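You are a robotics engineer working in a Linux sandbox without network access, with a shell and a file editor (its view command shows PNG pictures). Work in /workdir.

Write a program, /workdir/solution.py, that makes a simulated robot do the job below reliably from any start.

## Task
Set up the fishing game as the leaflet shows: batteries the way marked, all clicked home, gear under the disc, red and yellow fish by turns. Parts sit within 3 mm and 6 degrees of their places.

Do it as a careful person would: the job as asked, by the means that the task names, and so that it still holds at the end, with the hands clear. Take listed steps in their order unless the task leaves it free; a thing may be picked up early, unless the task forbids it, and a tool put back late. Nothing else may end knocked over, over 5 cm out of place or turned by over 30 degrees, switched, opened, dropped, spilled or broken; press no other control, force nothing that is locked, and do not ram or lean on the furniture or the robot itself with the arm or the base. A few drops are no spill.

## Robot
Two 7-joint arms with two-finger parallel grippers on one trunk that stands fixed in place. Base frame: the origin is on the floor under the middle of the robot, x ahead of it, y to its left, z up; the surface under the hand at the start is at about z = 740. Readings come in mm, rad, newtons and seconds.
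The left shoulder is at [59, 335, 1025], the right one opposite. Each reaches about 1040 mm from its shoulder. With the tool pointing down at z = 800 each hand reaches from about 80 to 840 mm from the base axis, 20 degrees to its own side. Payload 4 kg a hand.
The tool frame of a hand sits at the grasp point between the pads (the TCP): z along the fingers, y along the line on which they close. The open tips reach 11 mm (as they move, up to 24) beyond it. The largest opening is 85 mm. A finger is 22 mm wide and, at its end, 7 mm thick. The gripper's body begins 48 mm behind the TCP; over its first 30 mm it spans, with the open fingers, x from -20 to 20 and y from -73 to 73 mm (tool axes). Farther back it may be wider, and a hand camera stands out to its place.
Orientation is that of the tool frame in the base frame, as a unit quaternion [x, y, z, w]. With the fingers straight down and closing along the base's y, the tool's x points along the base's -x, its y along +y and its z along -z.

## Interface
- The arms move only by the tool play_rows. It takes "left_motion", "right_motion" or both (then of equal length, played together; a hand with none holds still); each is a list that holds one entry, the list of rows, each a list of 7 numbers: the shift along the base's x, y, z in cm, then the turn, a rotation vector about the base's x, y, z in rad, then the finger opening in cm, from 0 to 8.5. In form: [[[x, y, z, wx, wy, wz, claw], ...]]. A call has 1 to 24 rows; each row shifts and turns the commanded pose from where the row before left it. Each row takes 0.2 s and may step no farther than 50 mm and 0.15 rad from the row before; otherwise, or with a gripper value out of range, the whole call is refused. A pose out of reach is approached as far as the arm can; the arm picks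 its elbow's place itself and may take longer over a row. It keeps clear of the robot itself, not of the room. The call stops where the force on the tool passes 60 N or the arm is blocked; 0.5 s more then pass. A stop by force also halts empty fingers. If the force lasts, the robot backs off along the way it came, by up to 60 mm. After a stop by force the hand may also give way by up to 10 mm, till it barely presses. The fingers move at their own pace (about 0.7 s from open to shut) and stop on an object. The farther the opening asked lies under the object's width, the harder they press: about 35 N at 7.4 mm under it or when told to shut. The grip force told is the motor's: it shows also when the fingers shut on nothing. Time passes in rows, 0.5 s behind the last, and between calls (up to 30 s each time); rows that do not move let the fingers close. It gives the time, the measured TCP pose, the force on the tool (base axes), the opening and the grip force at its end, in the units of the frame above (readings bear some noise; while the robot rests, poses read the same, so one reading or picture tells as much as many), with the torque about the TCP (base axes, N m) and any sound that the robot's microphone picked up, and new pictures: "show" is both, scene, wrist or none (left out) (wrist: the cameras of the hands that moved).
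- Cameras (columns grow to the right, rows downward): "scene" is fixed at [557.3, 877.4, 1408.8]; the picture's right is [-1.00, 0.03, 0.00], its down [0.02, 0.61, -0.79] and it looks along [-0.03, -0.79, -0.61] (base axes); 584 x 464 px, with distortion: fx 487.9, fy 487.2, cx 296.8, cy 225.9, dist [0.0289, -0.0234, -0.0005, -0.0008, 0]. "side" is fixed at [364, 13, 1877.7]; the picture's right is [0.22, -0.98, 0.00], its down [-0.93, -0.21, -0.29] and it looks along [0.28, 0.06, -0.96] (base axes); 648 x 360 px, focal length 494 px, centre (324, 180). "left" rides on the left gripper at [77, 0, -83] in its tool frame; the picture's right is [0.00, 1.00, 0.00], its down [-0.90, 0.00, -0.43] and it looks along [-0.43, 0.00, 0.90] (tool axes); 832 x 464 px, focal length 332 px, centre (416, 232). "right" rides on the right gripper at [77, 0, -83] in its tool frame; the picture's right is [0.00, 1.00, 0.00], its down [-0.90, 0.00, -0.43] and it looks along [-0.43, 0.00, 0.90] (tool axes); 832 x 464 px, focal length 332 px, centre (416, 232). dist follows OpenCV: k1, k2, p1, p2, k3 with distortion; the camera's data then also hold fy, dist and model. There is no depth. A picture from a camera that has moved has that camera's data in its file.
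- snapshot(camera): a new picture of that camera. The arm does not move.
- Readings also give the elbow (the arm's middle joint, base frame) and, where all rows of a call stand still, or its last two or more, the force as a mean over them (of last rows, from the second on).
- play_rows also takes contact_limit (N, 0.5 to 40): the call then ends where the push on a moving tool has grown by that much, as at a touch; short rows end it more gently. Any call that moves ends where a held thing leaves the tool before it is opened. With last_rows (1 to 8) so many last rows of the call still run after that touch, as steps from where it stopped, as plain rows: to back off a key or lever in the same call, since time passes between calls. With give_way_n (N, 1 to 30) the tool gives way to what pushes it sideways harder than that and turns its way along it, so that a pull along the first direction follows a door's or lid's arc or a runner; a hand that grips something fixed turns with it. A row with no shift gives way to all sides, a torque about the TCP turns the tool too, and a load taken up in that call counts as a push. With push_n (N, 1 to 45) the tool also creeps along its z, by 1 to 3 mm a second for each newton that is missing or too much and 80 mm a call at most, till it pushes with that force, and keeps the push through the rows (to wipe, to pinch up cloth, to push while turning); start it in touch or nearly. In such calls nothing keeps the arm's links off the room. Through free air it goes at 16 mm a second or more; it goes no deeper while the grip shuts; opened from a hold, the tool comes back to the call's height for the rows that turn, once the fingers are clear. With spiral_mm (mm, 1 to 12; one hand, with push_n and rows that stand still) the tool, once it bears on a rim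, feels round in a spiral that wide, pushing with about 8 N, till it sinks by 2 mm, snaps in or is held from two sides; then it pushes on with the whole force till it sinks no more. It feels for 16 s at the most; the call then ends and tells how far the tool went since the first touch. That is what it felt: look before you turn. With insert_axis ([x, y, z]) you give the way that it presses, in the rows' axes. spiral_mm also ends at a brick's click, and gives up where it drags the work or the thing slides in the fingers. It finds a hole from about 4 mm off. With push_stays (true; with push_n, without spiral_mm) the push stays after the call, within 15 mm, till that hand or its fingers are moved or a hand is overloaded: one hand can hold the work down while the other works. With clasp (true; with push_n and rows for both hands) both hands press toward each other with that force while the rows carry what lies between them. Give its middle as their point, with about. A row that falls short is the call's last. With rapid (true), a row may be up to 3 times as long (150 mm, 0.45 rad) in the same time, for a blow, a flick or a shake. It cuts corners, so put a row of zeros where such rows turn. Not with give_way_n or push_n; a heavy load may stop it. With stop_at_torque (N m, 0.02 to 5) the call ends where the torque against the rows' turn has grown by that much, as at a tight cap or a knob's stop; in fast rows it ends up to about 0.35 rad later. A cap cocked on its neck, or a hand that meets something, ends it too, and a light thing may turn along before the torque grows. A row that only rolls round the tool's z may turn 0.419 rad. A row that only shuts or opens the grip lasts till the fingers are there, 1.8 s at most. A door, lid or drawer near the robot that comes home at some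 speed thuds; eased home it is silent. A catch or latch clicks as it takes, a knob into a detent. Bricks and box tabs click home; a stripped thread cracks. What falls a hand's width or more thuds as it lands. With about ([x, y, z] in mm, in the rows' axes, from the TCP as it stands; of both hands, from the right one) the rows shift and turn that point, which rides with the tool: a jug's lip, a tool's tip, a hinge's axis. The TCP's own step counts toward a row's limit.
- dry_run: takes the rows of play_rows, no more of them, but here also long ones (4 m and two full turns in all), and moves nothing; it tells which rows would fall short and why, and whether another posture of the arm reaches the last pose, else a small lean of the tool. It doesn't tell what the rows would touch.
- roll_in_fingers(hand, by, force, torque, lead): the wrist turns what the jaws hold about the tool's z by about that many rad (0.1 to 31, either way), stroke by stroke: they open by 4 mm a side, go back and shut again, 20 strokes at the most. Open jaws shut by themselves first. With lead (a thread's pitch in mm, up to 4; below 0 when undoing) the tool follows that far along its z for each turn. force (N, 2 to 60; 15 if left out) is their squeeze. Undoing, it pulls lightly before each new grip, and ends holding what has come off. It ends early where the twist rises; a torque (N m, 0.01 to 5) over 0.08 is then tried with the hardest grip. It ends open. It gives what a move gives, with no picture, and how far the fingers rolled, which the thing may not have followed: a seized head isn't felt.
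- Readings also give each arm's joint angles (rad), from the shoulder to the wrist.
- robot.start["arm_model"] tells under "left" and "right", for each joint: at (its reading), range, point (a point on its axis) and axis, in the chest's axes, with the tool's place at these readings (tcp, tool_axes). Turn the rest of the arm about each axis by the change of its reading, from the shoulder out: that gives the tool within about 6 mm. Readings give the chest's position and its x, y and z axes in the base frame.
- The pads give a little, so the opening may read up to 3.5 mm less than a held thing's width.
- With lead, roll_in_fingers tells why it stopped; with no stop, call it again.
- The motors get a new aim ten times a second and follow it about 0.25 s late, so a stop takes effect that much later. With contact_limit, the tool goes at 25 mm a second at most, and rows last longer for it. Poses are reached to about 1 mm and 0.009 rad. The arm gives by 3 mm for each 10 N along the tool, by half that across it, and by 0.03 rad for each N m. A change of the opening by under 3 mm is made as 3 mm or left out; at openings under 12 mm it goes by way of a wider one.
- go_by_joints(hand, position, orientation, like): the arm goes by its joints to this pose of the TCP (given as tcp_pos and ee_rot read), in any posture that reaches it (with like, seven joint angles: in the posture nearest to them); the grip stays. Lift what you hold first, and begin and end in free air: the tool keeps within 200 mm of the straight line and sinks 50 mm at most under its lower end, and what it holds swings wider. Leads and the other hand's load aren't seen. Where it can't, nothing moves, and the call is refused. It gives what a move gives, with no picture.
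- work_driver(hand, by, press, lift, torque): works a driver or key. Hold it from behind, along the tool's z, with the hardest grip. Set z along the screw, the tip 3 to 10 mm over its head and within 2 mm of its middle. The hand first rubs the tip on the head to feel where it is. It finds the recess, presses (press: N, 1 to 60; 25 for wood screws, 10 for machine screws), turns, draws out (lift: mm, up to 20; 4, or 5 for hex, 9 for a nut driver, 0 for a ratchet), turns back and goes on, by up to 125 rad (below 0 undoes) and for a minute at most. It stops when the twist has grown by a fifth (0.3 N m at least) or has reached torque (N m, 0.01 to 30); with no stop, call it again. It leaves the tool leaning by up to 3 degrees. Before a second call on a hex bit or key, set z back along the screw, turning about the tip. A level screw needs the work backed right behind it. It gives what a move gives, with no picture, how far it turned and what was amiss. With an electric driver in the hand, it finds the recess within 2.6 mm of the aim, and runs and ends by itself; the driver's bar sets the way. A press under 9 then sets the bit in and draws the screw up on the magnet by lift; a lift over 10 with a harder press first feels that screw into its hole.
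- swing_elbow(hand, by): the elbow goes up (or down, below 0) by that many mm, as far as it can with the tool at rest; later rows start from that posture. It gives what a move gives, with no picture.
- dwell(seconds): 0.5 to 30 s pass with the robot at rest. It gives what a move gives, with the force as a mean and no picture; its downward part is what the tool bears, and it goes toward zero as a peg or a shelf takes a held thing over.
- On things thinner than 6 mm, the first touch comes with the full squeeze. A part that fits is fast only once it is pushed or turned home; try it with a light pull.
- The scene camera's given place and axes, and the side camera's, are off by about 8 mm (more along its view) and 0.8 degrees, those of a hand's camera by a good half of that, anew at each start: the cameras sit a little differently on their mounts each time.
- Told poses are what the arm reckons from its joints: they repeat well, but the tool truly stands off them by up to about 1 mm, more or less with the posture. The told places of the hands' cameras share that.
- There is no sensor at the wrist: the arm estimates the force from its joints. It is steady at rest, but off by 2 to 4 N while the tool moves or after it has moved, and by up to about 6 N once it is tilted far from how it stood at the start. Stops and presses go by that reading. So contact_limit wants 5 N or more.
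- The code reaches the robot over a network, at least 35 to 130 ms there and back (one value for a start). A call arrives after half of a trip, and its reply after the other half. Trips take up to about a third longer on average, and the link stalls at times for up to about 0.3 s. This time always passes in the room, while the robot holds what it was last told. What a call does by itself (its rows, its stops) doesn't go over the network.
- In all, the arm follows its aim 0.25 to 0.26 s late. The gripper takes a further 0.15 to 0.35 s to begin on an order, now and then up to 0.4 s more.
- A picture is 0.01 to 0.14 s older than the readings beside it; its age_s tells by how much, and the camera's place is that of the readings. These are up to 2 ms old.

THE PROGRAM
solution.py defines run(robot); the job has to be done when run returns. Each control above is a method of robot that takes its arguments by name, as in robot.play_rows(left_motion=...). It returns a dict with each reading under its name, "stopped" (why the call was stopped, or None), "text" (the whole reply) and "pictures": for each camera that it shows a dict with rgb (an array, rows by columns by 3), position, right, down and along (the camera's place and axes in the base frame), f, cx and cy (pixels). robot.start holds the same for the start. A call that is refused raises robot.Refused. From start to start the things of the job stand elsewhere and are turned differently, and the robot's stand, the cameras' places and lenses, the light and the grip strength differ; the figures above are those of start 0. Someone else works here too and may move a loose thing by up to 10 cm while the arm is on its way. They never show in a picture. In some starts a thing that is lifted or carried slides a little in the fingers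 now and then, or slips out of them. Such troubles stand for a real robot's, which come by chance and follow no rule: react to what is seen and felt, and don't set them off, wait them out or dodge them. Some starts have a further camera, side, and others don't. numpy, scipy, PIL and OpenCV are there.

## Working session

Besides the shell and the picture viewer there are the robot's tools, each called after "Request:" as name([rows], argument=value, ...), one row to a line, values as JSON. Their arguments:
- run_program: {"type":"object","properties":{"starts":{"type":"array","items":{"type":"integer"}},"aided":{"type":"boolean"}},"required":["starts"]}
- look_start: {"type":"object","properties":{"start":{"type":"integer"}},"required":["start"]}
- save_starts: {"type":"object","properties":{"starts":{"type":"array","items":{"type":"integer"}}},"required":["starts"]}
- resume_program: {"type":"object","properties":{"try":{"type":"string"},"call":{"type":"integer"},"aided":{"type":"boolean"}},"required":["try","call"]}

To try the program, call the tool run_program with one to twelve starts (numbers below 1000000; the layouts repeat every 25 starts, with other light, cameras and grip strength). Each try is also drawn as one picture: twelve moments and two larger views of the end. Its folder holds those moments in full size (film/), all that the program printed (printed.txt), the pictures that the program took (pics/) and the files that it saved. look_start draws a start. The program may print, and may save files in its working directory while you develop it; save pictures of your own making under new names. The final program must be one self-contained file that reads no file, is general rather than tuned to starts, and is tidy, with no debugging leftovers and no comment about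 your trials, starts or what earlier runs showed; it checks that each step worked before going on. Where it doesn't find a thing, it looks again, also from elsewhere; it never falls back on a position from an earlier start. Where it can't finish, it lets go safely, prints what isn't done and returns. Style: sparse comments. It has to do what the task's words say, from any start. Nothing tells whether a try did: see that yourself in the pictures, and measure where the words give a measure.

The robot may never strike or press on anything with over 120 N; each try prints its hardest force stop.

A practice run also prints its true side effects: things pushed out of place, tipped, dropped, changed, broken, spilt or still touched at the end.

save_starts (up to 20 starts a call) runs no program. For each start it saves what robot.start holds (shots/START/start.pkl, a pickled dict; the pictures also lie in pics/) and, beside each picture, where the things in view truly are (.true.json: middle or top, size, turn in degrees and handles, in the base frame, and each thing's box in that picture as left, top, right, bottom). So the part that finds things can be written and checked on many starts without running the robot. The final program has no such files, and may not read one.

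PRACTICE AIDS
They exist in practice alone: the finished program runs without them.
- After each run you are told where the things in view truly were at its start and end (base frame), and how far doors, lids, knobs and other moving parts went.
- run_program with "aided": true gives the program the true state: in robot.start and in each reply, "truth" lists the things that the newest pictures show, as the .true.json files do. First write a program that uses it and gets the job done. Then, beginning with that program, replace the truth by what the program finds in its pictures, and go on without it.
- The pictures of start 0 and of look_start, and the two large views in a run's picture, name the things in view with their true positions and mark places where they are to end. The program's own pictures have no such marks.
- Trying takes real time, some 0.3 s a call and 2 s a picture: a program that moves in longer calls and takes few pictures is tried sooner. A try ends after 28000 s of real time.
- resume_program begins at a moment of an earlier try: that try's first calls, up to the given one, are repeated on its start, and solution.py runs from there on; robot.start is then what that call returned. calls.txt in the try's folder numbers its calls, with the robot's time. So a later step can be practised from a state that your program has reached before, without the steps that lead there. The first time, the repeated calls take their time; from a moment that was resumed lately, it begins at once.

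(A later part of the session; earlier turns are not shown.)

```bash
cd /workdir && cat dev/debug.py dev/ed.py dev/sum.py dev/calls.py dev/joints.py; ls runs | tail -30; df -h . | tail -1
```

```text
import pickle, time, traceback
_run = run
def run(robot):
    np.set_printoptions(precision=1, suppress=True, linewidth=250)
    LOG = []; out = open('out.txt', 'w'); S = dict(t=0, job=None, truth=None); CALLS = []
    NAMES = {'fishing game base': BASE, 'drive gear': GEAR, 'pond disc': DISC, 'red toy fish': RED_FISH, 'yellow toy fish': YELLOW_FISH, 'toy fishing rod': ROD, 'round battery': BATTERY, 'battery cover': COVER, 'hub cap': CAP, 'parts holder': HOLDER}
    def P(*a): print(f"{S['t']:.0f}s p{len(LOG) - 1} c{len(CALLS)}", *a, file=out, flush=True)
    def pp(T): return f"{T[:3, 3]} yaw {wrap(heading(T[:3, 1]) - 90):.0f} tilt {angle_between(T[:3, 2], Z * np.sign(T[2, 2] + .3)):.0f}"
    def tr(th):
        c = [t for t in S['truth'] or [] if NAMES.get(t['name']) is th.kind]
        if not c: return ''
        t = min(c, key=lambda t: norm(t['centre'] - th.middle)); return f"TRUE d{th.middle - t['centre']} yaw {t['yaw']} tilt {t['tilt']}"
    def pack(r):
        d = {k: v for k, v in r.items() if k not in ('pictures', 'arm_model')}
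        d['text'] = '\n'.join(l for l in r.get('text', '').split('\n') if 'heard' in l or 'reach' in l)
        d['pictures'] = {}
        for n in ('left', 'right'):
            if n in r.get('pictures', {}):
                d['pictures'][n] = len(LOG); S['truth'] = r.get('truth')
                LOG.append(dict(tag=f"{r['time_s']:.0f}s", arm=n, png=cv2.imencode('.png', r['pictures'][n]['rgb'])[1], tool=frame(r[n + '_tcp_pos'], Rotation.from_quat(r[n + '_ee_rot']).as_matrix()), w=r[n + '_width'], truth=r.get('truth')))
        return d
    class R:
        start = robot.start; Refused = robot.Refused
        def __getattr__(s, name):
            def f(**k):
                job = S['job']; key = job and job.arm.name + '_motion'
                if name == 'play_rows' and job and job.scene.held and S.get('drop') is not None and 'contact_limit' not in k:
                    rows = k[key][0]; n = S['drop']; S['drop'] -= len(rows)
                    if n < len(rows):
                        S['drop'] = None
                        rows = rows[:n] + [x[:6] + [min(job.arm.width / 10 + 1, 8.5)] for x in (rows + [[0] * 7] * 4)[n:n + 4]]
                        if len(rows) > 24: robot.play_rows(**{key: [rows[:-24]]})
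                        robot.play_rows(**{key: [rows[-24:]]}); P('INJECT', job.scene.held.kind.name)
                        r = robot.play_rows(**{key: [[[0] * 6 + [job.arm.opening / 10]] * 4]}); r['stopped'] = 'injected'; S['t'] = r['time_s']
                        CALLS.extend([(name, k, pack(r))] * (2 + (len(rows) > 24))); return r
                r = getattr(robot, name)(**k); S['t'] = r['time_s']; CALLS.append((name, k, pack(r)))
                if name != 'play_rows': P(name, k)
                if CALLS[-1][2]['text']: P('   TEXT', CALLS[-1][2]['text'][:260])
                if r['stopped'] and 'as was asked' not in r['stopped']: P('   STOP', r['stopped'][:200])
                return r
            return f
    START = pack(robot.start)
    def hook(cls, name, after):
        f = getattr(cls, name)
        def g(s, *a, **k):
            t = time.process_time()
            try: r = f(s, *a, **k)
            except Trouble as e:
                if not hasattr(e, 'told'): e.told = 1; P('TROUBLE in', name, e, pp(s.arm.pose), 'w', s.arm.width)
                raise
            after(s, r, time.process_time() - t, *a); return r
        setattr(cls, name, g)
    hook(Planner, 'choose', lambda s, r, t, *a: P('  plan', a[1].kind.name, f'{r.cost:.1f} ({t:.1f}s)', *([r.arm.name, 'w', r.width, pp(r.thing.pose @ inverse(r.hold)), '->', 'seat' if r.seat.carrier else 'TABLE', pp(r.goal @ inverse(r.hold)), '| thing', pp(r.thing.pose), tr(r.thing)] if r.arm else [pp(x.pose) for x in a[0]])))
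    hook(Job, 'take', lambda s, r, t, *a: P(' took w', s.arm.width))
    hook(Job, 'see_held', lambda s, r, t, *a: P('   held', *(['SLID', apply(s.scene.held.place, s.scene.held.kind.middle) - apply(s.first_hold[0], s.scene.held.kind.middle), turn_of(s.scene.held.place[:3, :3] @ s.first_hold[0][:3, :3].T)[1].round()] if not np.allclose(s.first_hold[0], s.scene.held.place) else []), pp(s.scene.held.pose), tr(s.scene.held)))
    hook(Job, 'line_up', lambda s, r, t, *a: P('  lined', f'{r.cost:.1f}', np.round(getattr(s.scene.base, 'match', 0), 2).tolist(), pp(s.scene.base.pose), tr(s.scene.base)))
    hook(Job, 'put', lambda s, r, t, *a: P(' put', a[0].thing.kind.name, f"short {getattr(s, 'short', 0):.1f}", tr(a[0].thing)))
    hook(Job, 'press', lambda s, r, t, *a: P(' press', r, f"short {getattr(s, 'short', 0):.1f}", tr(a[0].part)))
    hook(Job, 'in_place', lambda s, r, t, *a: P(' in_place', r, a[0].kind.name, s.off))
    hook(Job, 'calibrate_arm', lambda s, r, t, *a: P('calibrated', s.arm.name, s.arm.camera.mount[:3, 3]))
    hook(Planner, 'dragging', lambda s, r, t, *a: P('  DRAG', f'({t:.0f}s)', r[0].name, pp(r[1]), r[2]))
    hook(Scene, 'hunt', lambda s, r, t, *a: P('  HUNT', a[0].name, a[1].round(), f'({t:.0f}s)', *[f"{getattr(x, 'match', '')} askew {x.askew} {pp(x.pose)} {tr(x)}" for x in s.of(a[0]) if x not in a[3]]))
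    for n in ('approach', 'fill', 'recover'): hook(Job, n, lambda *a: None)
    hook(Job, 'fit_part', lambda s, r, t, *a: P('DONE', a[0].kind.name, f'cpu {t:.0f}'))
    rng = np.random.default_rng(int(1000 * sum(robot.start['left_tcp_pos']) + robot.start['pictures']['left']['rgb'].sum()))
    init, line_up = Job.__init__, Job.line_up
    def inited(s, r): init(s, r); S['job'] = s
    def lined(s, plan):
        if plan.seat.carrier and not hasattr(plan.seat, 'tried'):
            plan.seat.tried = 1
            if rng.random() < DROPS.get(plan.seat.kind.name, DROPS.get('*', 0)): S['drop'] = int(rng.uniform(0, len(s.arm.path([plan.goal @ inverse(plan.hold)], 29)) + 4))
        try: return line_up(s, plan)
        finally: S['drop'] = None
    Job.__init__, Job.line_up = inited, lined
    fit_part = Job.fit_part
    def fitted(s, seat):
        if hasattr(seat, 'gave_up'): raise Missing('gave up')
        try: fit_part(s, seat)
        except Missing as e:
            if not DROPS or seat.kind is DISC: raise
            seat.gave_up = 1; P('TROUBLE GAVE UP', e); s.stand_clear()
    Job.fit_part = fitted
    notice = Scene.notice
    def noticed(s, view):
        before = list(s.things); notice(s, view)
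        m = [f"-{t.kind.name}{t.middle.round()}" for t in before if t not in s.things] + [f"+{t.kind.name}{t.middle.round()}t{angle_between(t.pose[:3, 2], Z):.0f}" for t in s.things if t not in before]
        if m: P('   scene', *m)
        for l in LOG:
            if np.allclose(l['tool'], view.tool) and 'things' not in l: l['things'] = [(t.kind.name, t.pose) for t in s.things]; l['mount'] = view.camera.mount; l['gain'] = view.camera.gain
    Scene.notice = noticed
    try: _run(R())
    except Exception: P(traceback.format_exc()); print('CRASH', traceback.format_exc()[-300:])
    finally:
        P('END'); pickle.dump(LOG, open('log.pkl', 'wb')); pickle.dump((START, CALLS), open('calls.pkl', 'wb'))
def sub(f,*pairs):
    f=__import__('glob').glob(f'src/{f}*')[0];s=open(f).read()
    for p in pairs:
        if len(p)==3:
            a=s.index(p[0]);b=s.index(p[1],a) if p[1] else len(s);s=s[:a]+p[2]+s[b:]
        else:
            assert s.count(p[0])==1,(s.count(p[0]),p[0]);s=s.replace(*p)
    open(f,'w').write(s)
# short summary of runs: troubles, and (aided) last true poses against the goal
exec(open('dev/off.py').read())
for run in sorted(g[5:] for a in sys.argv[1:] for g in glob.glob(f'runs/{a}')):
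    O=open(f'runs/{run}/out.txt').read().split('\n')
    print(run,O[-2],'done',sum(' DONE ' in x for x in O),'TABLE',sum('TABLE' in x for x in O),'shorts',[x.split('short ')[1].split()[0] for x in O if ' put ' in x and ' short ' in x and abs(float(x.split('short ')[1].split()[0]))>1.5],'lined',sum(' lined ' in x for x in O),'press',sum(' press ' in x for x in O))
    for x in [x for x in O if 'TROUBLE' in x or 'STOP' in x and 'injected' not in x or 'Error' in x or 'in_place False' in x or 'HUNT' in x or 'DRAG' in x or 'SLID' in x or 'out of reach' in x and not x.endswith('row 1')][:int(__import__('os').environ.get('N',8))]: print('    ',x[:170])
exec(open('dev/off.py').read())
S,C=pickle.load(open(f'runs/{sys.argv[1]}/calls.pkl','rb'))
for i in range(int(sys.argv[2]),int(sys.argv[3])+1):
    n,k,r=C[i-1];a='left' if 'left_motion' in k or k.get('hand')=='left' else 'right';R=Rotation.from_quat(r[a+'_ee_rot']).as_matrix()
    print(i,n[:5],len(k.get(a+'_motion',[[]])[0]),np.round(r[a+'_tcp_pos'],1).tolist(),f"y{wrap(heading(R[:,1])-90):.0f} t{angle_between(R[:,2],-Z):.0f}",'j',np.degrees(r[a+'_joint angles']).astype(int).tolist(),'el',np.round(r[a+'_elbow']).astype(int).tolist(),'F',np.round(r[a+'_contact_force']).astype(int).tolist(),'w',r[a+'_width'],(r['stopped'] or '')[:40],r['text'][-45:])
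exec(open('dev/off.py').read())
for run in sorted(g for a in sys.argv[1:] for g in glob.glob(f'runs/{a}')):
    S,C=pickle.load(open(f'{run}/calls.pkl','rb'));o=[]
    for a in('left','right'):
        J=np.degrees([r[a+'_joint angles'] for n,k,r in C]);o+=[a[0],abs(J[:,[0,2,4]]).max(0).astype(int).tolist(),int(J[:,1].min()),int(J[:,5].min())]
        for i in np.flatnonzero((abs(J[1:,0])>100)&(abs(J[:-1,0])<=100))[:2]: o+=[f"c{i+2}",np.round(C[i][2][a+'_tcp_pos'][:2]),np.round(C[i+1][2][a+'_tcp_pos'][:2]),J[i+1,:3].round()]
    print(run[5:],*o)
009_start17
009_start8
010_start11
010_start2
010_start4
010_start5
010_start6
010_start9
011_start107
011_start112
011_start114
011_start115
011_start116
011_start118
012_start107
012_start112
012_start114
012_start119
012_start121
012_start124
013_start107
014_start200
014_start201
014_start203
014_start210
014_start212
014_start213
014_start214
014_start222
015_start200
/dev/vda        252G  4.7G   77G   6% /
```

```bash
cd /workdir && grep -n "DONE yellow" runs/015_start200/out.txt | tail -1; awk '/DONE yellow/{c++} c>=3' runs/015_start200/out.txt | grep -v "   held" | cut -c1-250 | head -90; cat dev/off.py; cat dev/plan.py
```

```text
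160:670s p110 c256 DONE yellow fish cpu 3
670s p110 c256 DONE yellow fish cpu 3
670s p110 c256   plan rod 2.1 (1.7s) right w 5.4 [ 720.2 -261.4  889.1] yaw 103 tilt 30 -> seat [764.5  92.1 898.8] yaw -151 tilt 30 | thing [ 720.6 -263.1  749.9] yaw -107 tilt 0 TRUE d[ 4.6  0.9 -0.1] yaw -88.0 tilt 0
685s p111 c259   plan rod 1.6 (0.7s) right w 5.4 [ 719.1 -262.3  889. ] yaw 101 tilt 30 -> seat [764.5  92.1 898.8] yaw -151 tilt 30 | thing [ 719.5 -264.   749.8] yaw -109 tilt 0 TRUE d[ 3.4 -0.  -0.2] yaw -88.0 tilt 0
695s p113 c264  took w 5.2
695s p113 c264 INJECT rod
700s p113 c266 TROUBLE in line_up the rod has slipped out of the fingers [ 725.9 -207.5 1047.6] yaw 114 tilt 26 w 0.0
704s p114 c268    scene +rod[ 705. -254.  820.]t0
713s p116 c270    scene +rod[ 663. -290.  756.]t90
722s p117 c272   HUNT rod [ 725. -205.  978.] (12s) 0.9404021246549663 askew False [ 715.4 -244.4  755.7] yaw 41 tilt 90 TRUE d[-0.5 -0.2  2.7] yaw -49.0 tilt 90
722s p117 c272   plan rod 3.1 (1.0s) right w 5.4 [ 715.7 -209.1  889. ] yaw -164 tilt 30 -> seat [763.9  94.  899.2] yaw -141 tilt 30 | thing [ 717.3 -208.6  749.8] yaw -89 tilt 0 TRUE d[ 2.4  0.4 -0.2] yaw -88.0 tilt 0
741s p118 c273    scene -rod[ 701. -212.  820.]
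741s p118 c273   plan rod 1.9 (0.8s) right w 5.4 [ 716.7 -206.9  889.1] yaw 123 tilt 30 -> seat [764.2  93.  899. ] yaw -151 tilt 30 | thing [ 717.6 -208.3  749.8] yaw -87 tilt 0 TRUE d[ 2.6  0.7 -0.2] yaw -88.0 tilt 0
746s p119 c274   plan rod 1.7 (0.8s) right w 5.4 [ 716.3 -206.4  889.1] yaw 129 tilt 30 -> seat [764.5  92.6 899. ] yaw -136 tilt 30 | thing [ 717.4 -207.7  749.9] yaw -96 tilt 0 TRUE d[ 2.4  1.2 -0.1] yaw -88.0 tilt 0
756s p121 c279  took w 5.6
765s p123 c282 TROUBLE in line_up the rod cannot be lined up as it is held [764.   93.  942.7] yaw -141 tilt 30 w 5.6
772s p124 c283   lined 0.0 [73.0, 0.66] [618.4  32.4 740. ] yaw -1 tilt 0 TRUE d[0.4 0.5 0.5] yaw -1.0 tilt 0
781s p125 c288  put rod short 0.1 TRUE d[2.2 1.5 0. ] yaw -57.0 tilt 0
786s p126 c290   plan rod 1.5 (1.6s) left w 5.4 [412.2  14.5 879.8] yaw 101 tilt 20 -> seat [766.   93.7 899.6] yaw 149 tilt 21 | thing [407.6  15.7 740.2] yaw -49 tilt 2 TRUE d[3.  1.8 0.2] yaw -57.0 tilt 0
794s p126 c292 swing_elbow {'hand': 'right', 'by': 200}
794s p126 c292    TEXT right hand out of reach, approached as far as the arm can: row 1
800s p127 c293   plan rod 1.0 (0.7s) left w 5.4 [412.2  14.5 879.8] yaw 101 tilt 20 -> seat [765.4  93.4 899.6] yaw 149 tilt 21 | thing [407.6  15.7 740.2] yaw -49 tilt 2 TRUE d[3.  1.8 0.2] yaw -57.0 tilt 0
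800s p127 c293   plan rod 1.5 (1.1s) left w 5.4 [412.4  14.4 879.8] yaw -94 tilt 20 -> seat [765.5  93.4 899.7] yaw -46 tilt 21 | thing [407.6  15.7 740.2] yaw -49 tilt 2 TRUE d[3.  1.8 0.2] yaw -57.0 tilt 0
809s p128 c295   plan rod 1.0 (1.3s) left w 5.4 [409.5  14.9 879.6] yaw -88 tilt 20 -> seat [765.6  93.3 899.7] yaw -46 tilt 20 | thing [409.5  14.4 739.9] yaw -43 tilt 0 TRUE d[ 2.5  1.5 -0.1] yaw -57.0 tilt 0
820s p130 c300  took w 5.2
833s p132 c304   lined 0.9 [87.0, 0.98] [618.3  32.2 739.8] yaw -1 tilt 0 TRUE d[0.3 0.5 0.3] yaw -1.0 tilt 0
845s p133 c309  put rod short 0.4 TRUE d[-1.7  2.7 -0.3] yaw 50.0 tilt 0
845s p133 c309  in_place True rod (1, True, 0.8)
845s p133 c309 DONE rod cpu 35
845s p133 c309   plan rod 3.9 (0.3s) right w 5.4 [ 613.4 -324.8  767. ] yaw -141 tilt 30 -> seat [763.  -45.5 889.5] yaw 91 tilt 60 | thing [ 714.2 -243.2  755.8] yaw 39 tilt 90 TRUE d[-2.2  3.8  2.8] yaw -49.0 tilt 90
860s p134 c312 swing_elbow {'hand': 'right', 'by': 200}
860s p134 c312    TEXT right hand out of reach, approached as far as the arm can: row 1
860s p134 c312   plan rod 3.6 (0.3s) right w 5.4 [ 616.7 -329.8  766.7] yaw -139 tilt 30 -> seat [754.4 -26.9 889.5] yaw -41 tilt 60 | thing [ 715.3 -245.4  755.5] yaw 40 tilt 90 TRUE d[0.1 0.  2.5] yaw -49.0 tilt 90
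869s p136 c317  took w 5.2
869s p136 c317 INJECT rod
877s p136 c319 TROUBLE in line_up the right arm stopped short [ 706.3 -134.7  939. ] yaw -68 tilt 41 w 5.2
880s p137 c320    TEXT right hand out of reach, approached as far as the arm can: row 4 (row 4: joint 1 at its end (1 is at the shoulder); short by 27.0 mm and 0.052 rad)
880s p137 c320 TROUBLE in line_up the right arm stopped short [ 705.3 -135.8  939.7] yaw -68 tilt 41 w 5.2
889s p137 c324 swing_elbow {'hand': 'right', 'by': 200}
889s p137 c324    TEXT right hand out of reach, approached as far as the arm can: row 1
893s p138 c326 swing_elbow {'hand': 'right', 'by': 200}
893s p138 c326    TEXT right hand out of reach, approached as far as the arm can: row 1
896s p139 c327    TEXT right hand out of reach, approached as far as the arm can: row 7 (row 7: joint 1 at its end (1 is at the shoulder); short by 6.0 mm and 0.122 rad)
896s p139 c327 TROUBLE in recover the right arm stopped short [ 711.8 -128.   917.3] yaw -93 tilt 32 w 70.4
898s p139 c329 swing_elbow {'hand': 'right', 'by': 200}
898s p139 c329    TEXT right hand out of reach, approached as far as the arm can: row 1
900s p140 c330    scene +rod[ 778. -144.  746.]t90
902s p140 c331 swing_elbow {'hand': 'right', 'by': 200}
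902s p140 c331    TEXT right hand out of reach, approached as far as the arm can: row 1
902s p140 c331   plan rod 1.7 (0.2s) right w 5.4 [ 720.5 -128.1  864.4] yaw -109 tilt 10 -> seat [755.9 -31.6 896.4] yaw -21 tilt 32 | thing [748.  -47.  757.6] yaw 52 tilt 42 TRUE d[-47.   52.7  62.8] yaw -169.0 tilt 90
906s p141 c332    scene -rod[733. -91. 810.]
908s p141 c333 swing_elbow {'hand': 'right', 'by': 200}
908s p141 c333    TEXT right hand out of reach, approached as far as the arm can: row 1
908s p141 c333   plan rod inf (11.8s) [764.1 -75.5 746.9] yaw 102 tilt 90
908s p141 c333   DRAG (3s) right [ 778.4 -140.2  784.4] yaw -123 tilt 20 [  5.  -23.5   0. ]
928s p142 c335 swing_elbow {'hand': 'right', 'by': 200}
928s p142 c335    TEXT right hand out of reach, approached as far as the arm can: row 1
940s p143 c340   plan rod inf (12.4s) [772.3 -98.7 746.7] yaw 102 tilt 90
940s p143 c340   DRAG (4s) right [ 786.2 -163.5  784.5] yaw -123 tilt 20 [  4.8 -23.5   0. ]
970s p144 c345   plan rod inf (12.5s) [ 781.5 -121.3  746.9] yaw 100 tilt 90
970s p144 c345   DRAG (4s) right [ 794.1 -186.3  784.7] yaw -125 tilt 20 [  4.4 -23.6   0. ]
1000s p145 c350   plan rod inf (12.0s) [ 791.9 -147.2  746.9] yaw 99 tilt 90
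1000s p145 c350   DRAG (4s) right [ 802.8 -212.5  784.9] yaw -126 tilt 20 [  3.7 -23.7   0. ]
1029s p146 c355   plan rod inf (12.8s) [ 795.  -169.8  746.7] yaw 96 tilt 90
1029s p146 c355   DRAG (4s) right [ 802.6 -235.6  785.1] yaw -129 tilt 20 [  2.6 -23.9   0. ]
1059s p147 c360   plan rod inf (11.8s) [ 801.8 -194.3  746.2] yaw 94 tilt 90
1059s p147 c360   DRAG (4s) right [ 806.9 -260.3  784.5] yaw -131 tilt 20 [  1.6 -23.9   0. ]
1088s p148 c365   plan rod inf (10.3s) [ 806.4 -212.3  746.3] yaw 95 tilt 90
1088s p148 c365   DRAG (3s) right [ 813.4 -278.2  784.2] yaw -130 tilt 20 [  2.3 -23.9   0. ]
1118s p150 c371   plan rod 6.6 (5.3s) right w 11.8 [ 814.8 -285.2  770.9] yaw 101 tilt 25 -> seat [759.3 -54.5 811.7] yaw -101 tilt 65 | thing [ 811.8 -235.2  745.8] yaw 103 tilt 85 TRUE d[-0.4 -0.9  5. ] yaw -171.0 tilt 90
1129s p151 c372   plan rod inf (11.7s) [ 811.8 -236.1  745.9] yaw 99 tilt 90
1129s p151 c372   DRAG (4s) right [ 822.8 -300.6  784.2] yaw 144 tilt 20 [  3.8 -23.7   0. ]
1162s p153 c378   plan rod inf (10.8s) [ 815.6 -254.8  746.4] yaw 99 tilt 90
1162s p153 c378   DRAG (4s) right [ 826.1 -319.4  784.6] yaw 144 tilt 20 [  3.6 -23.7   0. ]
1190s p154 c383   plan rod inf (11.1s) [ 819.3 -275.9  746.4] yaw 100 tilt 90
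1190s p154 c383   DRAG (4s) right [ 831.  -340.2  784.6] yaw 145 tilt 20 [  4.1 -23.6   0. ]
1219s p155 c388 TROUBLE in approach no hand can take the rod [ 835.5 -363.7  849.4] yaw 145 tilt 20 w 49.6
1223s p156 c390   plan rod 9.7 (5.8s) right w 5 [ 838.3 -428.8  773.3] yaw 103 tilt 35 -> seat [745.2 -17.9 893.8] yaw 139 tilt 66 | thing [ 823.8 -297.   745.8] yaw 103 tilt 86 TRUE d[-0.9  0.5  3.3] yaw -169.0 tilt 90
1233s p157 c391   plan rod 9.4 (6.0s) right w 5 [ 836.7 -438.1  773.3] yaw 102 tilt 35 -> seat [745.2 -17.9 893.8] yaw 139 tilt 66 | thing [ 825.3 -306.   745.8] yaw 102 tilt 86 TRUE d[-1.  -8.8  3.3] yaw -169.0 tilt 90
1241s p158 c392   plan rod 9.2 (6.1s) right w 5 [ 836.1 -435.2  773.3] yaw 102 tilt 35 -> seat [745.2 -17.9 893.8] yaw 139 tilt 66 | thing [ 824.7 -303.1  745.8] yaw 102 tilt 86 TRUE d[-1.6 -6.   3.3] yaw -169.0 tilt 90
1255s p159 c396 TROUBLE in take the fingers did not close on the rod [ 836.5 -435.1  773.1] yaw 102 tilt 35 w 18.0
1278s p163 c402   HUNT rod [ 837. -366.  746.] (0s) (np.float64(0.8449704142011835), np.float64(0.6844964479732554)) askew False [ 823.7 -297.   746.1] yaw 101 tilt 90 TRUE d[-1.3  0.2 -0.9] yaw -169.0 tilt 90
1278s p163 c402   plan rod inf (10.7s) [ 823.7 -297.   746.1] yaw 101 tilt 90
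1278s p163 c402   DRAG (4s) right [ 836.3 -361.8  784.4] yaw 26 tilt 20 [  4.5 -23.6   0. ]
1310s p165 c408   plan rod inf (11.0s) [ 828.2 -320.9  746.5] yaw 101 tilt 90
1328s p166 c410   DRAG (5s) right [ 840.6 -385.2  784.7] yaw 161 tilt 20 [  4.4 -23.6   0. ]
1349s p168 c416   plan rod inf (11.4s) [ 833.3 -344.   746.5] yaw 101 tilt 90
1364s p169 c417   DRAG (4s) right [ 845.7 -408.5  784.7] yaw 176 tilt 20 [  4.4 -23.6   0. ]
1386s p171 c423    scene -rod[ 851. -436.  746.] +rod[ 714. -207.  820.]t0 +rod[ 855. -401.  746.]t90
1386s p171 c423   plan rod 1.4 (1.0s) right w 5.4 [ 713.4 -206.6  889.6] yaw 122 tilt 20 -> seat [762.9 -33.4 899.7] yaw -150 tilt 20 | thing [ 713.7 -207.1  749.9] yaw -88 tilt 0 TRUE d[-142.4  193.    72.9] yaw -158.0 tilt 90
1393s p172 c424    scene -rod[ 714. -207.  820.]
import sys,pickle,glob,time
sys.path.insert(0,'.')
for f in sorted(glob.glob('src/*.py')): exec(compile(open(f).read(),f,'exec'))
np.set_printoptions(precision=2,suppress=True,linewidth=200)
PAL=np.array([[90,90,90],[40,90,150],[255,255,255],[0,0,0],[0,0,255],[200,100,255],[0,230,255],[0,200,0],[200,200,0],[255,60,0],[128,0,128],[160,160,160]],np.uint8)
def load(run):
    return pickle.load(open(f'runs/{run}/log.pkl','rb'))
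def mk(l,cams):
    rgb=cv2.imdecode(l['png'],1);v=View(cams[l['arm']],rgb,l['tool'],l['w']);v.raw=rgb;v.l=l;return v
NAMES={'fishing game base':BASE,'drive gear':GEAR,'pond disc':DISC,'red toy fish':RED_FISH,'yellow toy fish':YELLOW_FISH,'toy fishing rod':ROD,'round battery':BATTERY,'battery cover':COVER,'hub cap':CAP,'parts holder':HOLDER}
def true_pose(t):
    k=NAMES[t['name']];P=flat(*t['centre'][:2],t['foot_top_z'][0],t['yaw'])
    if k is BASE: P=P@flat(-42,0,0)
    if k is ROD: P=P@flat(0,2.5,0)
    if k is BATTERY: P=flat(*t['centre'],t['yaw'])@frame((-1,0,0),ON_SIDE)
    return k,P
def overlay(v,items,sc=2,crop=None,reach=3):
    im=cv2.resize(v.raw,None,fx=sc,fy=sc,interpolation=cv2.INTER_CUBIC)[...,::-1].copy()
    for pieces,pose,*c in items:
        clear=c[0] if c else v.clear
        for p,t in pieces:
            if t==ANY: cv2.polylines(im,[cv2.convexHull(np.round(np.clip((v.project(apply(pose,p))+.5)*sc-.5,-9000,9000)).astype(np.int32))],True,(255,0,255),1)
        for uv,col in((v.outline(pieces,pose,clear)[1],(0,255,0)),(v.edges(pieces,pose,clear,reach)[1],(255,255,255))):
            for p in np.round((uv+.5)*sc-.5).astype(int):
                if 0<=p[0]<im.shape[1] and 0<=p[1]<im.shape[0]: im[p[1],p[0]]=col
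    if crop is not None: im=cv2.getRectSubPix(im,(int(crop[2]*sc),int(crop[3]*sc)),(float(crop[0]*sc),float(crop[1]*sc)))
    return im
def sheet(ims,c=None,out='tmp/a.png'):
    h,w=max(i.shape[0] for i in ims),max(i.shape[1] for i in ims);c=c or max(1,min(len(ims),1750//w))
    ims=[cv2.copyMakeBorder(i,0,h-i.shape[0],0,w-i.shape[1],0) for i in ims]
    while len(ims)%c: ims.append(ims[0]*0)
    cv2.imwrite(out,np.vstack([np.hstack(ims[i:i+c]) for i in range(0,len(ims),c)]))
def cams_for(s):
    cams={}
    for n,(m,g) in pickle.load(open('tmp/cams.pkl','rb'))[s].items(): cams[n]=Camera();cams[n].mount=m
    return cams
def err(th,truth):
    c=[true_pose(t)[1] for t in truth if NAMES.get(t['name']) is th.kind]
    if not c: return None
    P=min(c,key=lambda P:norm(apply(P,th.kind.middle)-th.middle))
    return th.middle-apply(P,th.kind.middle),angle_between(P[:3,2],th.pose[:3,2]),wrap(angle_about(P[:3,0],th.pose[:3,0],P[:3,2]),th.kind.period)
BYNAME={k.name:k for k in KINDS+[BASE,LEAFLET]}
def vw(L,i):
    l=L[i];m=next(x for x in L if x['arm']==l['arm'] and 'mount' in x);c=Camera();c.mount,c.gain=l.get('mount',m['mount']),m['gain']
    return mk(l,{l['arm']:c})
def tone_im(v):
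    im=np.full(SHAPE+(3,),90,np.uint8)
    for b in range(9): im[v.tones>>b&1>0]=PAL[b+1]
    im[(v.tones&RED>0)&(v.tones&PINK>0)]=(255,0,255);im[~v.clear]//=2;return im
# planner over true layouts (seed<25) or re-scattered ones (seed>=25)
exec(open('dev/off.py').read())
import tools_layout
LF=pickle.load(open('tmp/leaflets.pkl','rb'))
class Rb: start=pickle.load(open('shots/0/start.pkl','rb'))
def world(seed):
    s=seed%25;job=Job(Rb);sc=job.scene;rng=np.random.default_rng(seed)
    for a in job.arms: a.pose=a.aim=a.home
    for t in tools_layout.things(s):
        k,P=true_pose(t)
        if k is BASE: sc.base.pose=P;sc.things.append(sc.base)
        else: sc.things.append(Thing(k,P))
    x,y,yaw=LF.get(s,(865,sc.base.middle[1],0));sc.things.append(Thing(LEAFLET,flat(x,y,TABLE,yaw)))
    if seed>=25:
        for th in sc.things:
            if th.kind.grips and th.kind is not ROD:
                r=sc.relief(th)
                for _ in range(30):
                    P=shifted(turned_about(th.pose,Z*rng.uniform(0,360),th.middle),np.r_[polar(rng.uniform(0,100),rng.uniform(0,360)),0])
                    P=th.kind.resting(P[:3,:3],P[:3,3],TABLE)
                    if r.heights(apply(P,th.kind.skin),12).max()==TABLE and 400<P[0,3]<900 and abs(P[1,3])<560: th.pose=P;break
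    job.read_mark=lambda y: 180*int(rng.integers(2))
    job.lay_out();return job,rng
def pp(T): return f"{T[:3, 3].round()} y{wrap(heading(T[:3, 1]) - 90):.0f} t{angle_between(T[:3, 2], Z * np.sign(T[2, 2] + .3)):.0f}"
def fit_seat(job,seat,force=False):
    sc=job.scene;log=[]
    if not seat.carrier: seat.carrier,=[t for t in sc.seated if t.kind is DISC]
    for _ in range(0 if force else 4):
        plan=job.planner.choose(sc.loose(seat.kind),seat)
        if not plan.arm: log.append('INF '+pp(sc.loose(seat.kind)[0].pose));force=True;break
        th=plan.thing;log.append(f"{plan.cost:.1f}{plan.arm.name[0]} w{plan.width} {pp(th.pose@inverse(plan.hold))} > {pp(plan.goal@inverse(plan.hold))}")
        th.pose=plan.goal
        if plan.seat.carrier: break
    else: force=True
    if force: th=sc.loose(seat.kind)[0]
    th.pose=seat.pose;th.attach(seat.carrier);sc.seated.append(th);return log,force
if __name__=='__main__' and 'plan.py' in sys.argv[0]:
    for seed in range(int(sys.argv[1]),int(sys.argv[2])):
        job,rng=world(seed);t=time.time();o=[]
        for seat in job.seats:
            log,bad=fit_seat(job,seat)
            if bad or len(log)>2: o.append(f"\n   {seat.kind.name} {log}")
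            elif len(log)>1: o.append(f"{seat.kind.name}:{log[0].split()[0]},{log[1].split()[0]}")
        print(seed,f"{time.time()-t:.0f}s",*o,flush=True)
```

```bash
cd /workdir && ls runs/015_start200 runs/014_start222; python dev/joints.py '01[345]*'
```

```text
runs/014_start222:
calls.pkl
calls.txt
film
film.png
log.pkl
out.txt
pics
printed.txt
solution.py

runs/015_start200:
calls.pkl
calls.txt
film
film.png
log.pkl
out.txt
pics
printed.txt
solution.py
013_start107 l [45, 33, 29] 6 33 r [69, 45, 35] 6 36
014_start200 l [40, 33, 32] 7 33 r [70, 47, 34] 5 36
014_start201 l [81, 69, 47] 6 35 r [60, 65, 44] 6 22
014_start203 l [75, 54, 34] 3 28 r [81, 84, 39] 6 23
014_start210 l [73, 53, 35] 7 26 r [84, 84, 41] 8 16
014_start212 l [63, 39, 36] 6 46 r [44, 46, 34] 6 42
014_start213 l [68, 57, 46] 6 31 r [69, 66, 46] 6 25
014_start214 l [61, 34, 30] 6 37 r [59, 46, 35] 7 33
014_start222 l [46, 25, 21] 6 34 r [89, 58, 50] 6 28
015_start200 l [57, 46, 53] 6 28 r [175, 169, 115] -83 12 c311 [ 351. -500.] [ 614. -324.] [141. -45. 143.]
```

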